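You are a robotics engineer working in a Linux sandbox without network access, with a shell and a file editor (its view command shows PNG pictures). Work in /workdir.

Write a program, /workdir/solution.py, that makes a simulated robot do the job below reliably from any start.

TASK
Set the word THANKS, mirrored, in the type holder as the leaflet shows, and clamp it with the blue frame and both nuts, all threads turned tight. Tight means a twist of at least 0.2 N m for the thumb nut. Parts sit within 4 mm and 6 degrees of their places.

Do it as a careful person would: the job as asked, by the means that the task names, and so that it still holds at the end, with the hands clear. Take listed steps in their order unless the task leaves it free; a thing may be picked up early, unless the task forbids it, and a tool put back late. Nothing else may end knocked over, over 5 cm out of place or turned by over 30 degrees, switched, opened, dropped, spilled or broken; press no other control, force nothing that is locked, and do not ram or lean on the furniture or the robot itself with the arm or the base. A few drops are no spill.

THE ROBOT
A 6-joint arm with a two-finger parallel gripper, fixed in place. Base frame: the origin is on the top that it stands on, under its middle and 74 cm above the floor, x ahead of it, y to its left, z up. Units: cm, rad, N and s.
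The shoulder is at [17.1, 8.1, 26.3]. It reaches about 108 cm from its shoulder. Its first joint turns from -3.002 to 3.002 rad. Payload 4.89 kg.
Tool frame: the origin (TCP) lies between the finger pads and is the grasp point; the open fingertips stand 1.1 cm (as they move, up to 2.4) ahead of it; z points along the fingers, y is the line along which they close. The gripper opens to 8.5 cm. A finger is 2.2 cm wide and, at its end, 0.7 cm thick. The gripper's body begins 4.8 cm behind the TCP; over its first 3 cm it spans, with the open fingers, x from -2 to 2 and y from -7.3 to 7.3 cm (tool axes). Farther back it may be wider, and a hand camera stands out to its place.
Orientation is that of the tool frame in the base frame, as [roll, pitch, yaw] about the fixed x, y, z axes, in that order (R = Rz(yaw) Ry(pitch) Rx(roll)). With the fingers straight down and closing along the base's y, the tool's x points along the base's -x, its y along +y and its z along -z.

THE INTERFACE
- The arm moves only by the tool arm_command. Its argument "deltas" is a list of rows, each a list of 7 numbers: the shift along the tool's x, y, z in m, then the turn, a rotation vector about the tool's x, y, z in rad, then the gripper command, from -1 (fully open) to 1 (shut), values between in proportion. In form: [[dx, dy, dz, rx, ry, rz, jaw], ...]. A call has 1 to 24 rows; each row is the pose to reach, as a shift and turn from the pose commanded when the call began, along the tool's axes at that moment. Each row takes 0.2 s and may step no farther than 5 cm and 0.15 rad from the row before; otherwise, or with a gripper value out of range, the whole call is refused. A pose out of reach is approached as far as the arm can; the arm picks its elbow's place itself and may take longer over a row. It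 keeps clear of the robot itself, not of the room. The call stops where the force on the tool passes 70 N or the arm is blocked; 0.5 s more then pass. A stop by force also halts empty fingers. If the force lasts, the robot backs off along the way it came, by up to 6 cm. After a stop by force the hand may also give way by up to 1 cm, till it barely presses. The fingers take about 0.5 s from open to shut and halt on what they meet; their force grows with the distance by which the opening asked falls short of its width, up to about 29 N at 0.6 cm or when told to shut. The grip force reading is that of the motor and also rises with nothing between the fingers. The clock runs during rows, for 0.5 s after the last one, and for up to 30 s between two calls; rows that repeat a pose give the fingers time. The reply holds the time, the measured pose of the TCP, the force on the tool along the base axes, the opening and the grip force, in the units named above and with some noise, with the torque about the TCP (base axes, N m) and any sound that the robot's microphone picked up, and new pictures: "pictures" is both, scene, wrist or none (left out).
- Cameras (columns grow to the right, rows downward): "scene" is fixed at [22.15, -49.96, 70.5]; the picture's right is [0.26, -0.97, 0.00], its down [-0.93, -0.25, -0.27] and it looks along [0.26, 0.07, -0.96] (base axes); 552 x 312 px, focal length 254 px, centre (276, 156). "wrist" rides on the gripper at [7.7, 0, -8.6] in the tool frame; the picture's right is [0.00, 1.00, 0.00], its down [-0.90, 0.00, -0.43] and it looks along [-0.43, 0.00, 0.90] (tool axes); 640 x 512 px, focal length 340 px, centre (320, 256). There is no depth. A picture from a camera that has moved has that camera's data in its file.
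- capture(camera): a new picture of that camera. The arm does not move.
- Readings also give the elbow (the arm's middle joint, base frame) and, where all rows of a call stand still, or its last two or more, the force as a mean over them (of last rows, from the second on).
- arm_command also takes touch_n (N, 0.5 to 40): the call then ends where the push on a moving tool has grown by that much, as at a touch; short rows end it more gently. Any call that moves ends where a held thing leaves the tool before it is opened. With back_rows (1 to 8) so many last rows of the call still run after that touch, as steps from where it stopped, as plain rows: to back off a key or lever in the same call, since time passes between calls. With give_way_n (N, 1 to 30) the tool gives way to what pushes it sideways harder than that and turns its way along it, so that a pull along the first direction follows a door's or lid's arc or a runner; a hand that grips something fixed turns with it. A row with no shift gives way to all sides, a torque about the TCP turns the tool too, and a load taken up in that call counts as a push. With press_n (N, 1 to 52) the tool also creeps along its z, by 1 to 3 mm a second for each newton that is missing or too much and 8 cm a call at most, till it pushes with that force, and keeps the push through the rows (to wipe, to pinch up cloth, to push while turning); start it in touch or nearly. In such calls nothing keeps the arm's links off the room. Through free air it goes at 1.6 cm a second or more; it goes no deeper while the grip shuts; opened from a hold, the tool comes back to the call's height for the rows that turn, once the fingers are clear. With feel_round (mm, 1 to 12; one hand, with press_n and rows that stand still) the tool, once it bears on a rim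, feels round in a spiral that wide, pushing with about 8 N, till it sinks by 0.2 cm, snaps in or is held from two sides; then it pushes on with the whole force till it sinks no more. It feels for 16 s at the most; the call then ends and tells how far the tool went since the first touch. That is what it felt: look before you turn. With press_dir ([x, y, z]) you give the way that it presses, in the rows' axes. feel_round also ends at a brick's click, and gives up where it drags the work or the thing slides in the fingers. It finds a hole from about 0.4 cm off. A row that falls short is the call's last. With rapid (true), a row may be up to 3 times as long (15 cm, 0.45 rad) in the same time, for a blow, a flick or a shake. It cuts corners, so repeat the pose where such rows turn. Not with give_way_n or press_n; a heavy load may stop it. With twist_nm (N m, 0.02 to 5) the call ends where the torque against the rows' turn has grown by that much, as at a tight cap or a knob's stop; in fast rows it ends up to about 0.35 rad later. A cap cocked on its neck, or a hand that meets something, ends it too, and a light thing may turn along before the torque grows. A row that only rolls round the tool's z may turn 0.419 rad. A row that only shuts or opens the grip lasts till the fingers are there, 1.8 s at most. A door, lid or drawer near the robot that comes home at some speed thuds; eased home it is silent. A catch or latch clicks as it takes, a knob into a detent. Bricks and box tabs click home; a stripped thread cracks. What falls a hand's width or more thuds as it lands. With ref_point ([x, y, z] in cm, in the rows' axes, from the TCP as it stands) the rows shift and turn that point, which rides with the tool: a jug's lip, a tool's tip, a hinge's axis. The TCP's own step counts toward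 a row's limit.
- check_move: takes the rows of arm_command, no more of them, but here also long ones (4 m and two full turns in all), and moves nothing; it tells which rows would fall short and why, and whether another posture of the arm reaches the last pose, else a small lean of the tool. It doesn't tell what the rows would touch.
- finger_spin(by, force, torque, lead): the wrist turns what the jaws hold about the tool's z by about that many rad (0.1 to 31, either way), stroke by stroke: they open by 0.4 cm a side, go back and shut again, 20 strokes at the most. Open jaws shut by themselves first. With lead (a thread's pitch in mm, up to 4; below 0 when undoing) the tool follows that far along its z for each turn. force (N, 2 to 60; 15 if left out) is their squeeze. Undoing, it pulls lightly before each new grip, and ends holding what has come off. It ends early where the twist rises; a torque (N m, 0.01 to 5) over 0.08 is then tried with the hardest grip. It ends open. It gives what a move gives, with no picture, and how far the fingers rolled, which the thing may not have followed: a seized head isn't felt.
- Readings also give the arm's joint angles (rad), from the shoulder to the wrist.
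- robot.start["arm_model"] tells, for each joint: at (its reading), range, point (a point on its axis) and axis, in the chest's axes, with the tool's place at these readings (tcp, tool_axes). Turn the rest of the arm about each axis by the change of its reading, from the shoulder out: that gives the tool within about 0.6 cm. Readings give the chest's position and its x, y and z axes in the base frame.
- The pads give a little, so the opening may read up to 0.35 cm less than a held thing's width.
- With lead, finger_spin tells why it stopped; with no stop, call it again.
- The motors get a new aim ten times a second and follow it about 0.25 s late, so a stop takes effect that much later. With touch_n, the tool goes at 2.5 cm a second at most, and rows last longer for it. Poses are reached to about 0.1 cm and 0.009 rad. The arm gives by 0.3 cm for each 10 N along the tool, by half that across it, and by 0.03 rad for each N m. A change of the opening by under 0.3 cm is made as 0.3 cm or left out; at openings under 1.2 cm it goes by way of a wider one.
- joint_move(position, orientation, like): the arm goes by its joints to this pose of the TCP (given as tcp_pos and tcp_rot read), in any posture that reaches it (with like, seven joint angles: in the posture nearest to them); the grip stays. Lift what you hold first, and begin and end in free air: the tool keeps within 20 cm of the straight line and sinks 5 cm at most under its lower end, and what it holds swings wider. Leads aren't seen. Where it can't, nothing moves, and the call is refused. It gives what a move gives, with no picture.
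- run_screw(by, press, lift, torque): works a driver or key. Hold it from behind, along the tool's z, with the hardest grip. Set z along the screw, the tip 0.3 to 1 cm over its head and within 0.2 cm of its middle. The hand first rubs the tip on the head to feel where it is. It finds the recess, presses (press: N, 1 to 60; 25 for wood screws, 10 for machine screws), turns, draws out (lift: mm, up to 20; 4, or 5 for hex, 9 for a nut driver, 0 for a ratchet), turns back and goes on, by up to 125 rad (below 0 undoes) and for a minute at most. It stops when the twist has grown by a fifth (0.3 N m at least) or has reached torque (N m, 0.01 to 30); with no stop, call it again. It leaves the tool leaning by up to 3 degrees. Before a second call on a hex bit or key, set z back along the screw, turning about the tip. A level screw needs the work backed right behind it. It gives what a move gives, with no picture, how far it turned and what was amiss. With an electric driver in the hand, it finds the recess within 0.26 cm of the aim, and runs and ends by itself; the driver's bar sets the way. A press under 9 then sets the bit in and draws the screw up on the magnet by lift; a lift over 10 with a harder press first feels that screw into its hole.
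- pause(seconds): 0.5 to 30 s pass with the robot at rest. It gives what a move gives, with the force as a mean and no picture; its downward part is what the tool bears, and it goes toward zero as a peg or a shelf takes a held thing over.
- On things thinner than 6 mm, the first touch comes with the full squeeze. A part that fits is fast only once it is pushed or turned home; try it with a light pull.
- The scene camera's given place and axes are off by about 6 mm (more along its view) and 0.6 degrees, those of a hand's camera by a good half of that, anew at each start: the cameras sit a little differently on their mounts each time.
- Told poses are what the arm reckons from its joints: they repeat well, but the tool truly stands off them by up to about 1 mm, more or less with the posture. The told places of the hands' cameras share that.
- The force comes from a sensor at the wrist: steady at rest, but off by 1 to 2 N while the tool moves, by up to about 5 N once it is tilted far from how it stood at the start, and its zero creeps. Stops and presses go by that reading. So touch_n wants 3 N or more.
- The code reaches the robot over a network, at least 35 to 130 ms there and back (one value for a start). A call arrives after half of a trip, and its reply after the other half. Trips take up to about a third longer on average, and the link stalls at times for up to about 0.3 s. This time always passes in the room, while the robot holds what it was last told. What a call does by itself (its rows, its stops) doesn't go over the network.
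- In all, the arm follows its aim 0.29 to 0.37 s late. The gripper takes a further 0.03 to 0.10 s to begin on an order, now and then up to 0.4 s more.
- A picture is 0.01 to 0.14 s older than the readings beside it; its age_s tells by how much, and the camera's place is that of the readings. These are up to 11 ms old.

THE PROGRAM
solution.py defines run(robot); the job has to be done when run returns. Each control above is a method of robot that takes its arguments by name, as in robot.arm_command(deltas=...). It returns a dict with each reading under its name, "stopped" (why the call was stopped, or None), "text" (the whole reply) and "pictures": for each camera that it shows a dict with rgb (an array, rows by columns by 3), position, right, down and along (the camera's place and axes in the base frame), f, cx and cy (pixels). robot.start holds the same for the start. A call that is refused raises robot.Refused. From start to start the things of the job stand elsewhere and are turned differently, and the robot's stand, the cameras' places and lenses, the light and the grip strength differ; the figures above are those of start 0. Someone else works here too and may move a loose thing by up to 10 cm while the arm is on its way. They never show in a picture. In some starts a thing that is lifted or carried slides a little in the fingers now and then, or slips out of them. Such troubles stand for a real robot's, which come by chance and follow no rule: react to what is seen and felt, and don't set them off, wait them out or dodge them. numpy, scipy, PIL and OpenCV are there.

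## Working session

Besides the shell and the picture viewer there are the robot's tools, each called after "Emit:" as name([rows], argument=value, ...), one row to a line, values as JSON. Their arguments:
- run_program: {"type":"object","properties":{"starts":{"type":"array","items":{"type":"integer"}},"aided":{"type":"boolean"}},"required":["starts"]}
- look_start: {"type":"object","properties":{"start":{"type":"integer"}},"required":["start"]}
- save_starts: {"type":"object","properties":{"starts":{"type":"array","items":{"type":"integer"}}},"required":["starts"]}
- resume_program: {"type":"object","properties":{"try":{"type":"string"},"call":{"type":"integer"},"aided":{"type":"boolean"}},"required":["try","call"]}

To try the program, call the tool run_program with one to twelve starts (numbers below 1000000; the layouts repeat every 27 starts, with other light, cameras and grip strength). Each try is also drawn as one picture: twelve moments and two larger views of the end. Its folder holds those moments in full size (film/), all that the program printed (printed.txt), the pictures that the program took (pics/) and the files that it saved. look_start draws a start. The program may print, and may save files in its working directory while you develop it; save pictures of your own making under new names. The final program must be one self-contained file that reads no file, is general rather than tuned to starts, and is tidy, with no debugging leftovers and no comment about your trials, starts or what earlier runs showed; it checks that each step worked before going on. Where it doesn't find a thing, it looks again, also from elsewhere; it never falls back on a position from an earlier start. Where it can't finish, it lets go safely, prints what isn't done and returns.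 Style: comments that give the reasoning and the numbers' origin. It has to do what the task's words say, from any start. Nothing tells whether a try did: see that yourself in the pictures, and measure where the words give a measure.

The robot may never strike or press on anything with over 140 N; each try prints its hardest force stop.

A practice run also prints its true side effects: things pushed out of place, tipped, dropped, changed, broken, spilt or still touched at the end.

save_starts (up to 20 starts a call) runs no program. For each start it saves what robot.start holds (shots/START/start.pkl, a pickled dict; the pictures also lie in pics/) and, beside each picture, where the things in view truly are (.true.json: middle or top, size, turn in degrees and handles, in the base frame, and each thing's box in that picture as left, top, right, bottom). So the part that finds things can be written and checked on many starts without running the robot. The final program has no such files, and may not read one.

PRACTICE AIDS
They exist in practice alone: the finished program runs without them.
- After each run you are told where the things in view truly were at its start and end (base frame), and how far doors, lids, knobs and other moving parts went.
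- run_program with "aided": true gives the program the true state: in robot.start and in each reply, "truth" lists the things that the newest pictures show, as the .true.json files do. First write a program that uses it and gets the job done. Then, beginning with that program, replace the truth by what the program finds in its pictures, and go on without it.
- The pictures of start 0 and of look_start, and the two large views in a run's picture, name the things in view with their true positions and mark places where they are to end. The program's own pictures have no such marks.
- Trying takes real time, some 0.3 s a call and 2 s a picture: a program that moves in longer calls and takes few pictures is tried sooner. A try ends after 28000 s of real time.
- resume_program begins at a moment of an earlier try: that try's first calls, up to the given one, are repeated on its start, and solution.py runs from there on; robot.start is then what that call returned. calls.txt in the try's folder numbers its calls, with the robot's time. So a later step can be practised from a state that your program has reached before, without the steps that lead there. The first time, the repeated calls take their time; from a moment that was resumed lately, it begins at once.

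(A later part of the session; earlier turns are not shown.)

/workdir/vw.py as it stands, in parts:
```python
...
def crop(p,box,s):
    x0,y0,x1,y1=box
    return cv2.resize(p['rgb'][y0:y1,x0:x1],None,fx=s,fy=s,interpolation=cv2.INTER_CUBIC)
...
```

Emit:
run_program(starts=[200,201,202,203,204,205,206,207,208,209,210,211])

```text
start 200: the program ran to its end; ended at 1246 s after 557 calls; force stops 0; side effects: none; picture: runs/036_start200/film.png
truly, at the start (base frame, cm): type holder middle [20.1, -56.0, 1.6], turned 93.0 degrees; brass letter s middle [32.1, -91.0, 1.7], turned 176.0 degrees; brass letter k middle [15.6, -82.8, 1.3], turned -155.0 degrees; brass letter n middle [47.4, -80.9, 1.3], turned -87.0 degrees; brass letter a middle [33.9, -43.3, 1.3], turned 57.0 degrees; brass letter h middle [9.9, -89.4, 1.3], turned 168.0 degrees; brass letter t middle [35.5, -60.0, 1.3], turned -43.0 degrees; steel spacer middle [32.0, -74.8, 1.9], turned -117.0 degrees; clamp frame middle [23.5, -34.3, 1.5], turned 177.0 degrees; thumb nut middle [41.5, -34.1, 0.7], turned -92.0 degrees; thumb nut middle [31.1, -20.6, 0.7], turned 17.0 degrees; leaflet middle [-1.0, -56.4, 13.3], turned 88.0 degrees
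truly, at the end (base frame, cm): type holder middle [20.2, -55.9, 1.6], turned 94.0 degrees; brass letter s middle [25.8, -61.2, 2.0], turned 94.0 degrees; brass letter k middle [25.7, -59.5, 2.0], turned 94.0 degrees; brass letter n middle [25.6, -57.4, 2.0], turned -86.0 degrees; brass letter a middle [25.4, -55.3, 2.0], turned 94.0 degrees; brass letter h middle [25.3, -53.3, 2.0], turned 94.0 degrees; brass letter t middle [25.1, -51.3, 2.0], turned 94.0 degrees; steel spacer middle [25.0, -49.8, 1.8], turned -86.0 degrees; clamp frame middle [25.4, -55.5, 1.7], turned 94.0 degrees; thumb nut middle [26.1, -65.9, 2.6], turned -43.0 degrees; thumb nut middle [24.7, -45.2, 2.6], turned 163.0 degrees; frame rest middle [23.5, -34.3, 0.6], turned 177.0 degrees; leaflet middle [-1.0, -56.4, 13.3], turned 88.0 degrees; brass letter l middle [24.1, -80.5, 2.1], turned 90.0 degrees; type board middle [30.5, -80.5, 0.6], turned 90.0 degrees; brass letter e middle [36.9, -80.5, 2.1], turned 90.0 degrees
Trying again: the spacer slipped out of the fingers.
THANKS is set and clamped, and both nuts are tight.

start 201: the program ran to its end; ended at 1175 s after 529 calls; force stops 0; side effects: none; picture: runs/036_start201/film.png
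truly, at the start (base frame, cm): type holder middle [27.7, -52.9, 1.6], turned 88.0 degrees; brass letter s middle [24.5, -92.5, 1.3], turned 103.0 degrees; brass letter k middle [41.0, -64.8, 1.3], turned 28.0 degrees; brass letter n middle [14.0, -76.3, 1.3], turned 2.0 degrees; brass letter a middle [47.7, -88.1, 1.3], turned 124.0 degrees; brass letter h middle [44.5, -80.8, 1.3], turned -106.0 degrees; brass letter t middle [40.2, -51.0, 1.3], turned 171.0 degrees; steel spacer middle [17.0, -69.3, 1.1], turned 39.0 degrees; clamp frame middle [17.9, -32.3, 1.5], turned -180.0 degrees; thumb nut middle [30.9, -22.0, 0.7], turned 150.0 degrees; thumb nut middle [47.1, -27.4, 0.7], turned 109.0 degrees
truly, at the end (base frame, cm): type holder middle [27.6, -52.8, 1.6], turned 89.0 degrees; brass letter s middle [32.7, -58.6, 2.0], turned 88.0 degrees; brass letter k middle [32.8, -56.8, 2.0], turned 88.0 degrees; brass letter n middle [32.8, -54.8, 2.0], turned -92.0 degrees; brass letter a middle [32.9, -52.7, 2.0], turned 89.0 degrees; brass letter h middle [32.9, -50.6, 2.0], turned 88.0 degrees; brass letter t middle [33.0, -48.7, 2.0], turned 88.0 degrees; steel spacer middle [33.0, -47.2, 1.8], turned -91.0 degrees; clamp frame middle [32.9, -52.9, 1.7], turned -92.0 degrees; thumb nut middle [33.1, -42.5, 2.6], turned -43.0 degrees; thumb nut middle [32.6, -63.3, 2.6], turned 158.0 degrees; frame rest middle [17.9, -32.3, 0.6], turned -180.0 degrees; brass letter e middle [36.9, -80.5, 2.1], turned 90.0 degrees; type board middle [30.5, -80.5, 0.6], turned 90.0 degrees; brass letter l middle [24.1, -80.5, 2.1], turned 90.0 degrees; leaflet middle [-0.5, -61.3, 13.3], turned 88.0 degrees
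THANKS is set and clamped, and both nuts are tight.

start 202: the program ran to its end; ended at 1306 s after 586 calls; force stops 0; side effects: none; picture: runs/036_start202/film.png
truly, at the start (base frame, cm): type holder middle [31.7, -34.9, 1.6], turned 180.0 degrees; brass letter s middle [36.5, -49.9, 1.3], turned -88.0 degrees; brass letter k middle [49.7, -52.7, 1.3], turned 168.0 degrees; brass letter a middle [26.9, -53.4, 1.0], turned -75.0 degrees; brass letter h middle [35.3, -64.4, 2.1], turned -131.0 degrees; brass letter t middle [51.6, -37.8, 1.3], turned -30.0 degrees; steel spacer middle [33.5, -46.4, 1.1], turned -90.0 degrees; clamp frame middle [38.8, -20.3, 1.5], turned 178.0 degrees; thumb nut middle [29.2, -6.5, 0.7], turned -67.0 degrees; thumb nut middle [40.9, 0.5, 0.7], turned 25.0 degrees; frame rest middle [38.8, -20.3, 0.6], turned 178.0 degrees; brass letter e middle [39.9, -65.1, 2.1], turned 90.0 degrees; type board middle [33.5, -65.1, 0.6], turned 90.0 degrees; brass letter l middle [27.1, -65.2, 2.1], turned 90.0 degrees
truly, at the end (base frame, cm): type holder middle [31.6, -34.6, 1.6], turned 179.0 degrees; brass letter s middle [37.3, -29.3, 2.0], turned -1.0 degrees; brass letter k middle [35.6, -29.4, 2.0], turned 179.0 degrees; brass letter n middle [33.5, -29.3, 2.0], turned -1.0 degrees; brass letter a middle [31.4, -29.3, 2.0], turned 179.0 degrees; brass letter h middle [29.4, -29.3, 2.0], turned -1.0 degrees; brass letter t middle [27.4, -29.3, 2.0], turned 179.0 degrees; steel spacer middle [25.9, -29.3, 1.8], turned 180.0 degrees; clamp frame middle [31.6, -29.3, 1.7], turned -1.0 degrees; thumb nut middle [21.3, -29.2, 2.6], turned 62.0 degrees; thumb nut middle [42.1, -29.4, 2.6], turned 145.0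 degrees; frame rest middle [38.8, -20.3, 0.6], turned 178.0 degrees; leaflet middle [3.4, -49.9, 13.3], turned 88.0 degrees; nesting box lid middle [31.5, 14.0, 0.7], turned 92.0 degrees; brass letter e middle [39.9, -65.1, 2.1], turned 90.0 degrees; brass letter l middle [27.1, -65.2, 2.1], turned 90.0 degrees
Trying again: the spacer slipped out of the fingers.
THANKS is set and clamped, and both nuts are tight.

start 203: the program ran to its end; ended at 1259 s after 560 calls; force stops 0; side effects: none; picture: runs/036_start203/film.png
truly, at the start (base frame, cm): type holder middle [29.6, -48.4, 1.6], turned -5.0 degrees; brass letter s middle [22.8, -68.2, 1.3], turned -70.0 degrees; brass letter k middle [40.8, -91.1, 1.7], turned 158.0 degrees; brass letter n middle [37.9, -75.7, 2.1], turned 75.0 degrees; brass letter a middle [51.1, -65.3, 1.3], turned 24.0 degrees; brass letter h middle [47.5, -83.3, 1.3], turned -177.0 degrees; brass letter t middle [51.9, -71.0, 1.3], turned -11.0 degrees; steel spacer middle [36.7, -65.1, 1.1], turned 167.0 degrees; clamp frame middle [35.1, -31.8, 1.5], turned -178.0 degrees; thumb nut middle [48.8, -53.1, 0.7], turned 113.0 degrees; thumb nut middle [48.9, -23.1, 0.7], turned 132.0 degrees; frame rest middle [35.1, -31.8, 0.6], turned -178.0 degrees
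truly, at the end (base frame, cm): type holder middle [29.6, -48.1, 1.6], turned -5.0 degrees; brass letter s middle [23.5, -52.9, 2.0], turned 175.0 degrees; brass letter k middle [25.3, -53.1, 2.0], turned -5.0 degrees; brass letter n middle [27.3, -53.2, 2.0], turned -5.0 degrees; brass letter a middle [29.4, -53.4, 2.0], turned -5.0 degrees; brass letter h middle [31.5, -53.6, 2.0], turned 175.0 degrees; brass letter t middle [33.4, -53.7, 2.0], turned -5.0 degrees; steel spacer middle [34.9, -53.9, 1.8], turned -5.0 degrees; clamp frame middle [29.2, -53.4, 1.7], turned 175.0 degrees; thumb nut middle [18.8, -52.5, 2.6], turned 42.0 degrees; thumb nut middle [39.5, -54.2, 2.6], turned 133.0 degrees; frame rest middle [35.1, -31.8, 0.6], turned -178.0 degrees; leaflet middle [-0.7, -61.4, 13.3], turned 90.0 degrees; brass letter l middle [29.1, -80.5, 2.1], turned 90.0 degrees; type board middle [35.5, -80.5, 0.6], turned 90.0 degrees; brass letter e middle [41.9, -80.5, 2.1], turned 90.0 degrees
Trying again: the S slipped out of the fingers.
Trying again: the frame slipped out of the fingers.
THANKS is set and clamped, and both nuts are tight.

start 204: the program ran to its end; ended at 1515 s after 709 calls; force stops 0; side effects: none; picture: runs/036_start204/film.png
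truly, at the start (base frame, cm): type holder middle [28.6, -53.4, 1.6], turned 92.0 degrees; brass letter s middle [16.7, -50.6, 1.3], turned -19.0 degrees; brass letter k middle [28.9, -80.9, 2.1], turned 1.0 degrees; brass letter n middle [42.2, -87.7, 1.3], turned 104.0 degrees; brass letter a middle [25.4, -74.8, 2.1], turned 170.0 degrees; brass letter h middle [10.7, -78.9, 1.3], turned 161.0 degrees; brass letter t middle [20.5, -83.4, 2.1], turned -89.0 degrees; clamp frame middle [29.1, -34.2, 1.5], turned -173.0 degrees; thumb nut middle [40.7, -20.8, 0.7], turned 71.0 degrees; thumb nut middle [41.1, -59.4, 0.7], turned -118.0 degrees; leaflet middle [-6.1, -52.7, 13.3], turned 104.0 degrees; frame rest middle [29.1, -34.2, 0.6], turned -173.0 degrees; brass letter l middle [19.9, -77.5, 2.1], turned 91.0 degrees; brass letter e middle [32.7, -77.4, 2.1], turned 91.0 degrees; type board middle [26.3, -77.5, 0.6], turned 91.0 degrees
truly, at the end (base frame, cm): type holder middle [28.6, -53.3, 1.6], turned 92.0 degrees; brass letter s middle [34.0, -58.8, 2.0], turned -88.0 degrees; brass letter k middle [33.9, -57.1, 2.0], turned 92.0 degrees; brass letter n middle [33.9, -55.0, 2.0], turned 92.0 degrees; brass letter a middle [33.8, -52.9, 2.0], turned 92.0 degrees; brass letter h middle [33.7, -50.8, 2.0], turned -88.0 degrees; brass letter t middle [33.7, -48.9, 2.0], turned 92.0 degrees; steel spacer middle [33.6, -47.4, 1.8], turned -88.0 degrees; clamp frame middle [33.8, -53.1, 1.7], turned 92.0 degrees; thumb nut middle [33.5, -42.7, 2.6], turned -31.0 degrees; thumb nut middle [34.2, -63.5, 2.6], turned -61.0 degrees; frame rest middle [29.1, -34.2, 0.6], turned -173.0 degrees; brass letter e middle [32.7, -77.4, 2.1], turned 91.0 degrees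; type board middle [26.3, -77.5, 0.6], turned 91.0 degrees; brass letter l middle [19.9, -77.5, 2.1], turned 91.0 degrees; leaflet middle [-6.1, -52.7, 13.3], turned 104.0 degrees
Trying again: the K slipped out of the fingers.
Trying again: the fingers stand out beside the K.
Trying again: the A slipped out of the fingers.
Trying again: the A could not be gripped.
Trying again: the frame slipped out of the fingers.
THANKS is set and clamped, and both nuts are tight.

start 205: the program ran to its end; ended at 1117 s after 483 calls; force stops 0; side effects: none; picture: runs/036_start205/film.png
truly, at the start (base frame, cm): type holder middle [25.8, -49.6, 1.6], turned -5.0 degrees; brass letter s middle [40.7, -66.2, 1.3], turned -165.0 degrees; brass letter k middle [42.7, -44.8, 1.3], turned -100.0 degrees; brass letter n middle [44.7, -75.1, 1.3], turned -108.0 degrees; brass letter a middle [35.8, -65.5, 1.3], turned 8.0 degrees; brass letter h middle [44.0, -80.8, 1.3], turned -30.0 degrees; brass letter t middle [12.3, -84.4, 1.3], turned -27.0 degrees; steel spacer middle [39.2, -73.3, 1.9], turned 174.0 degrees; clamp frame middle [38.2, -31.3, 1.5], turned 172.0 degrees; thumb nut middle [25.5, -14.9, 0.7], turned -48.0 degrees; thumb nut middle [45.3, -19.4, 0.7], turned -94.0 degrees; frame rest middle [38.2, -31.3, 0.6], turned 172.0 degrees; brass letter e middle [36.9, -80.5, 2.1], turned 90.0 degrees; leaflet middle [-4.2, -54.3, 13.3], turned 85.0 degrees; brass letter l middle [24.1, -80.5, 2.1], turned 90.0 degrees; type board middle [30.5, -80.5, 0.6], turned 90.0 degrees
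truly, at the end (base frame, cm): type holder middle [25.8, -49.3, 1.6], turned -5.0 degrees; brass letter s middle [19.7, -54.0, 2.0], turned 175.0 degrees; brass letter k middle [21.4, -54.1, 2.0], turned -5.0 degrees; brass letter n middle [23.5, -54.3, 2.0], turned -5.0 degrees; brass letter a middle [25.6, -54.5, 2.0], turned -5.0 degrees; brass letter h middle [27.6, -54.7, 2.0], turned 175.0 degrees; brass letter t middle [29.6, -54.9, 2.0], turned -5.0 degrees; steel spacer middle [31.1, -55.0, 1.8], turned 175.0 degrees; clamp frame middle [25.4, -54.6, 1.7], turned -5.0 degrees; thumb nut middle [15.0, -53.5, 2.6], turned 161.0 degrees; thumb nut middle [35.7, -55.4, 2.6], turned -111.0 degrees; frame rest middle [38.2, -31.3, 0.6], turned 172.0 degrees; leaflet middle [-4.2, -54.3, 13.3], turned 85.0 degrees; brass letter l middle [24.1, -80.5, 2.1], turned 90.0 degrees; type board middle [30.5, -80.5, 0.6], turned 90.0 degrees; brass letter e middle [36.9, -80.5, 2.1], turned 90.0 degrees
THANKS is set and clamped, and both nuts are tight.

start 206: the program ran to its end; ended at 1533 s after 722 calls; force stops 0; side effects: none; picture: runs/036_start206/film.png
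truly, at the start (base frame, cm): type holder middle [18.0, -53.2, 1.6], turned -87.0 degrees; brass letter s middle [12.9, -75.8, 1.3], turned -46.0 degrees; brass letter k middle [30.2, -44.4, 1.3], turned -94.0 degrees; brass letter n middle [41.9, -88.4, 1.3], turned 85.0 degrees; brass letter a middle [18.3, -89.5, 2.1], turned -78.0 degrees; brass letter h middle [43.1, -78.8, 1.3], turned 33.0 degrees; brass letter t middle [34.1, -67.1, 1.3], turned 151.0 degrees; steel spacer middle [2.6, -86.3, 1.1], turned -43.0 degrees; clamp frame middle [29.8, -31.0, 1.5], turned 164.0 degrees; thumb nut middle [19.3, -19.3, 0.7], turned 0.0 degrees; thumb nut middle [30.5, -51.0, 0.7], turned -94.0 degrees; leaflet middle [-5.6, -46.0, 13.3], turned 100.0 degrees; frame rest middle [29.8, -31.0, 0.6], turned 164.0 degrees
truly, at the end (base frame, cm): type holder middle [18.1, -53.1, 1.6], turned -88.0 degrees; brass letter s middle [12.6, -47.7, 2.0], turned 92.0 degrees; brass letter k middle [12.6, -49.5, 2.0], turned -88.0 degrees; brass letter n middle [12.7, -51.5, 2.0], turned -88.0 degrees; brass letter a middle [12.8, -53.6, 2.0], turned -88.0 degrees; brass letter h middle [12.9, -55.7, 2.0], turned -87.0 degrees; brass letter t middle [13.0, -57.6, 2.0], turned -88.0 degrees; steel spacer middle [13.1, -59.1, 1.8], turned 92.0 degrees; clamp frame middle [12.8, -53.4, 1.7], turned -87.0 degrees; thumb nut middle [13.3, -63.8, 2.6], turned 149.0 degrees; thumb nut middle [12.4, -43.0, 2.6], turned 64.0 degrees; leaflet middle [-5.6, -46.0, 13.3], turned 100.0 degrees; frame rest middle [29.8, -31.0, 0.6], turned 164.0 degrees; brass letter l middle [19.1, -80.5, 2.1], turned 90.0 degrees; type board middle [25.5, -80.5, 0.6], turned 90.0 degrees; brass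 letter e middle [31.9, -80.5, 2.1], turned 90.0 degrees
Trying again: the K could not be gripped.
Trying again: the fingers stand out beside the A.
Trying again: the frame slipped out of the fingers.
Trying again: the frame could not be gripped.
THANKS is set and clamped, and both nuts are tight.

start 207: the program ran to its end; ended at 1111 s after 507 calls; force stops 0; side effects: none; picture: runs/036_start207/film.png
truly, at the start (base frame, cm): type holder middle [21.9, -52.8, 1.6], turned 100.0 degrees; brass letter s middle [40.6, -62.1, 1.3], turned 117.0 degrees; brass letter k middle [36.9, -71.3, 2.1], turned 178.0 degrees; brass letter n middle [22.6, -69.4, 1.7], turned 7.0 degrees; brass letter a middle [15.2, -87.2, 1.3], turned -96.0 degrees; brass letter h middle [45.8, -78.7, 1.3], turned 121.0 degrees; brass letter t middle [35.8, -48.1, 1.3], turned 56.0 degrees; steel spacer middle [40.3, -57.7, 1.1], turned -121.0 degrees; clamp frame middle [37.9, -32.3, 1.5], turned 171.0 degrees; thumb nut middle [20.9, -19.2, 0.7], turned 50.0 degrees; thumb nut middle [30.7, -22.3, 0.7], turned -119.0 degrees; leaflet middle [-2.8, -50.6, 13.3], turned 93.0 degrees; frame rest middle [37.9, -32.3, 0.6], turned 171.0 degrees; brass letter l middle [23.3, -80.0, 2.1], turned 90.0 degrees; type board middle [29.7, -80.0, 0.6], turned 90.0 degrees; brass letter e middle [36.1, -80.0, 2.1], turned 90.0 degrees
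truly, at the end (base frame, cm): type holder middle [22.0, -52.7, 1.6], turned 100.0 degrees; brass letter s middle [28.2, -57.3, 2.0], turned 100.0 degrees; brass letter k middle [27.8, -55.6, 2.0], turned 100.0 degrees; brass letter n middle [27.5, -53.6, 2.0], turned -80.0 degrees; brass letter a middle [27.1, -51.5, 2.0], turned 100.0 degrees; brass letter h middle [26.7, -49.5, 2.0], turned 100.0 degrees; brass letter t middle [26.4, -47.6, 2.0], turned 100.0 degrees; steel spacer middle [26.1, -46.0, 1.8], turned -80.0 degrees; clamp frame middle [27.2, -51.7, 1.7], turned 100.0 degrees; thumb nut middle [25.3, -41.5, 2.6], turned -46.0 degrees; thumb nut middle [28.9, -62.0, 2.6], turned -69.0 degrees; frame rest middle [37.9, -32.3, 0.6], turned 171.0 degrees; leaflet middle [-2.8, -50.6, 13.3], turned 93.0 degrees; brass letter e middle [36.1, -80.0, 2.1], turned 90.0 degrees; type board middle [29.7, -80.0, 0.6], turned 90.0 degrees; brass letter l middle [23.3, -80.0, 2.1], turned 90.0 degrees
THANKS is set and clamped, and both nuts are tight.

start 208: the program ran to its end; ended at 1196 s after 528 calls; force stops 0; side effects: none; picture: runs/036_start208/film.png
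truly, at the start (base frame, cm): type holder middle [23.9, -57.0, 1.6], turned 180.0 degrees; brass letter s middle [20.1, -88.4, 2.1], turned 88.0 degrees; brass letter k middle [34.0, -88.0, 2.1], turned -106.0 degrees; brass letter n middle [27.4, -88.4, 2.1], turned 138.0 degrees; brass letter a middle [43.6, -54.2, 1.3], turned -73.0 degrees; brass letter h middle [44.0, -74.7, 1.3], turned -75.0 degrees; brass letter t middle [42.1, -68.5, 1.3], turned -135.0 degrees; steel spacer middle [46.4, -60.7, 1.1], turned 168.0 degrees; clamp frame middle [34.3, -35.3, 1.5], turned -163.0 degrees; thumb nut middle [47.1, -48.0, 0.7], turned 15.0 degrees; thumb nut middle [24.6, -20.5, 0.7], turned 25.0 degrees; leaflet middle [-2.9, -68.3, 13.3], turned 98.0 degrees; brass letter l middle [19.3, -83.4, 2.1], turned 108.0 degrees; type board middle [25.4, -81.4, 0.6], turned 108.0 degrees; frame rest middle [34.3, -35.3, 0.6], turned -163.0 degrees; brass letter e middle [31.5, -79.4, 2.1], turned 108.0 degrees
truly, at the end (base frame, cm): type holder middle [23.9, -56.7, 1.6], turned 180.0 degrees; brass letter s middle [29.6, -51.4, 2.0], turned 180.0 degrees; brass letter k middle [27.9, -51.4, 2.0], turned 180.0 degrees; brass letter n middle [25.8, -51.5, 2.0], turned 180.0 degrees; brass letter a middle [23.7, -51.4, 2.0], turned 180.0 degrees; brass letter h middle [21.7, -51.4, 2.0], turned 0.0 degrees; brass letter t middle [19.7, -51.4, 2.0], turned 180.0 degrees; steel spacer middle [18.2, -51.4, 1.8], turned 180.0 degrees; clamp frame middle [23.9, -51.4, 1.7], turned 0.0 degrees; thumb nut middle [34.3, -51.5, 2.6], turned 159.0 degrees; thumb nut middle [13.5, -51.4, 2.6], turned 59.0 degrees; frame rest middle [34.3, -35.3, 0.6], turned -163.0 degrees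; brass letter e middle [31.5, -79.4, 2.1], turned 108.0 degrees; type board middle [25.4, -81.4, 0.6], turned 108.0 degrees; leaflet middle [-2.9, -68.3, 13.3], turned 98.0 degrees; brass letter l middle [19.3, -83.4, 2.1], turned 108.0 degrees
Trying again: the K is no longer where it was seen.
THANKS is set and clamped, and both nuts are tight.

start 209: the program ran to its end; ended at 1102 s after 490 calls; force stops 0; side effects: none; picture: runs/036_start209/film.png
truly, at the start (base frame, cm): type holder middle [26.8, -63.5, 1.6], turned 103.0 degrees; brass letter s middle [36.8, -86.5, 2.1], turned -162.0 degrees; brass letter k middle [30.4, -87.4, 2.1], turned 20.0 degrees; brass letter n middle [44.5, -74.1, 1.3], turned 24.0 degrees; brass letter a middle [49.6, -80.1, 1.3], turned -93.0 degrees; brass letter h middle [49.6, -92.4, 1.3], turned 79.0 degrees; brass letter t middle [50.2, -61.1, 1.3], turned 46.0 degrees; steel spacer middle [41.3, -83.7, 1.9], turned -128.0 degrees; clamp frame middle [40.6, -40.4, 1.5], turned 159.0 degrees; thumb nut middle [42.1, -28.5, 0.7], turned 15.0 degrees; thumb nut middle [47.9, -67.0, 0.7], turned 141.0 degrees; leaflet middle [0.0, -57.7, 13.3], turned 88.0 degrees; ribbon reel middle [-22.0, -20.0, 12.4], turned -133.0 degrees
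truly, at the end (base frame, cm): type holder middle [26.9, -63.4, 1.6], turned 103.0 degrees; brass letter s middle [33.3, -67.8, 2.0], turned 103.0 degrees; brass letter k middle [32.9, -66.1, 2.0], turned 103.0 degrees; brass letter n middle [32.4, -64.1, 2.0], turned -77.0 degrees; brass letter a middle [32.0, -62.0, 2.0], turned 103.0 degrees; brass letter h middle [31.5, -60.0, 2.0], turned 103.0 degrees; brass letter t middle [31.1, -58.1, 2.0], turned 103.0 degrees; steel spacer middle [30.7, -56.6, 1.8], turned -77.0 degrees; clamp frame middle [32.1, -62.2, 1.7], turned 103.0 degrees; thumb nut middle [34.4, -72.4, 2.6], turned 45.0 degrees; thumb nut middle [29.7, -52.1, 2.6], turned -13.0 degrees; frame rest middle [40.6, -40.4, 0.6], turned 159.0 degrees; brass letter e middle [41.0, -91.0, 2.1], turned 94.0 degrees; type board middle [34.6, -91.4, 0.6], turned 94.0 degrees; brass letter l middle [28.2, -91.8, 2.1], turned 94.0 degrees; leaflet middle [0.0, -57.7, 13.3], turned 88.0 degrees
THANKS is set and clamped, and both nuts are tight.

start 210: the program ran to its end; ended at 1676 s after 756 calls; force stops 0; side effects: none; picture: runs/036_start210/film.png
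truly, at the start (base frame, cm): type holder middle [21.7, -55.3, 1.6], turned 88.0 degrees; brass letter s middle [47.8, -73.4, 1.3], turned -59.0 degrees; brass letter k middle [39.1, -60.1, 1.3], turned -61.0 degrees; brass letter n middle [45.1, -63.0, 1.3], turned -109.0 degrees; brass letter a middle [34.7, -92.9, 1.3], turned -54.0 degrees; brass letter h middle [27.4, -71.7, 2.1], turned -98.0 degrees; brass letter t middle [39.7, -51.3, 1.3], turned 54.0 degrees; steel spacer middle [29.6, -81.3, 1.9], turned -29.0 degrees; clamp frame middle [32.8, -32.5, 1.5], turned -170.0 degrees; thumb nut middle [36.8, -44.9, 0.7], turned -51.0 degrees; thumb nut middle [33.8, -20.9, 0.7], turned 86.0 degrees; frame rest middle [32.8, -32.5, 0.6], turned -170.0 degrees; nesting box lid middle [26.5, -1.0, 0.7], turned 92.0 degrees
truly, at the end (base frame, cm): type holder middle [21.6, -55.3, 1.6], turned 89.0 degrees; brass letter s middle [26.8, -61.1, 2.0], turned -92.0 degrees; brass letter k middle [26.8, -59.4, 2.0], turned 88.0 degrees; brass letter n middle [26.9, -57.3, 2.0], turned -92.0 degrees; brass letter a middle [26.9, -55.2, 2.0], turned 89.0 degrees; brass letter h middle [27.0, -53.2, 2.0], turned 89.0 degrees; brass letter t middle [27.0, -51.2, 2.0], turned 88.0 degrees; steel spacer middle [27.1, -49.7, 1.8], turned -92.0 degrees; clamp frame middle [27.0, -55.4, 1.7], turned -92.0 degrees; thumb nut middle [26.6, -65.8, 2.6], turned 47.0 degrees; thumb nut middle [27.2, -45.0, 2.6], turned 176.0 degrees; frame rest middle [32.8, -32.5, 0.6], turned -170.0 degrees; brass letter l middle [24.1, -80.5, 2.1], turned 90.0 degrees; type board middle [30.5, -80.5, 0.6], turned 90.0 degrees; brass letter e middle [36.9, -80.5, 2.1], turned 90.0 degrees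; leaflet middle [-4.1, -66.4, 13.3], turned 88.0 degrees
Trying again: the fingers stand out beside the K.
Trying again: the N slipped out of the fingers.
Trying again: the letter slipped out of the fingers.
Trying again: the N slipped out of the fingers.
Trying again: the H slipped out of the fingers.
Trying again: the T is no longer where it was seen.
THANKS is set and clamped, and both nuts are tight.

start 211: the program ran to its end; ended at 1158 s after 517 calls; force stops 0; side effects: none; picture: runs/036_start211/film.png
truly, at the start (base frame, cm): type holder middle [27.3, -48.2, 1.6], turned 104.0 degrees; brass letter s middle [27.1, -84.6, 2.1], turned 138.0 degrees; brass letter k middle [43.4, -42.3, 1.3], turned -55.0 degrees; brass letter n middle [22.2, -68.3, 1.3], turned 76.0 degrees; brass letter a middle [43.3, -64.8, 1.7], turned 157.0 degrees; brass letter h middle [38.6, -87.7, 1.3], turned 14.0 degrees; brass letter t middle [45.1, -57.9, 1.3], turned 7.0 degrees; steel spacer middle [51.1, -77.9, 1.1], turned -66.0 degrees; clamp frame middle [33.9, -25.6, 1.5], turned -177.0 degrees; thumb nut middle [47.6, -17.4, 0.7], turned -19.0 degrees; thumb nut middle [50.5, -41.9, 0.7], turned 78.0 degrees; leaflet middle [2.6, -52.3, 13.3], turned 93.0 degrees; frame rest middle [33.9, -25.6, 0.6], turned -177.0 degrees
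truly, at the end (base frame, cm): type holder middle [27.3, -48.0, 1.6], turned 104.0 degrees; brass letter s middle [33.8, -52.2, 2.0], turned -76.0 degrees; brass letter k middle [33.4, -50.5, 2.0], turned 104.0 degrees; brass letter n middle [32.8, -48.5, 2.0], turned 104.0 degrees; brass letter a middle [32.3, -46.5, 2.0], turned 104.0 degrees; brass letter h middle [31.8, -44.5, 2.0], turned -76.0 degrees; brass letter t middle [31.4, -42.6, 2.0], turned 104.0 degrees; steel spacer middle [31.0, -41.2, 1.8], turned -76.0 degrees; clamp frame middle [32.4, -46.7, 1.7], turned -76.0 degrees; thumb nut middle [29.9, -36.7, 2.6], turned 140.0 degrees; thumb nut middle [34.9, -56.8, 2.6], turned 84.0 degrees; frame rest middle [33.9, -25.6, 0.6], turned -177.0 degrees; leaflet middle [2.6, -52.3, 13.3], turned 93.0 degrees; brass letter e middle [41.9, -75.5, 2.1], turned 90.0 degrees; brass letter l middle [29.1, -75.5, 2.1], turned 90.0 degrees; type board middle [35.5, -75.5, 0.6], turned 90.0 degrees
THANKS is set and clamped, and both nuts are tight.
```

```bash
cd /workdir && ls runs/036_start200 runs/036_start200/film; tail -22 runs/036_start200/calls.txt | cut -c1-220; python3 - <<'E'
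from PIL import Image
import glob
ims=[Image.open(f).convert('RGB').crop((710,600,1210,1000)) for f in sorted(glob.glob('/workdir/runs/036*/film.png'))]
S=Image.new('RGB',(2000,1200))
for i,im in enumerate(ims): S.paste(im,(i%4*500,i//4*400))
S.save('/workdir/tmp/ends.png')
E
```

```text
runs/036_start200:
calls.txt
film
film.png
pics
printed.txt
solution.py

runs/036_start200/film:
00_0s.png
01_46s.png
02_91s.png
03_132s.png
04_182s.png
05_258s.png
06_396s.png
07_543s.png
08_711s.png
09_888s.png
10_1094s.png
11_1246s.png
536 1203.4 s arm_command
537 1204.3 s arm_command
538 1205.9 s arm_command
539 1217.5 s finger_spin
540 1219.0 s arm_command
541 1224.2 s arm_command
542 1225.3 s arm_command
543 1226.8 s arm_command
544 1229.0 s arm_command
545 1230.2 s arm_command
546 1231.3 s arm_command
547 1232.4 s arm_command
548 1233.5 s arm_command
549 1234.9 s arm_command
550 1236.4 s arm_command
551 1237.3 s arm_command
552 1238.5 s arm_command
553 1240.1 s arm_command
554 1241.6 s arm_command
555 1243.4 s arm_command
556 1244.8 s arm_command
557 1245.9 s arm_command
```

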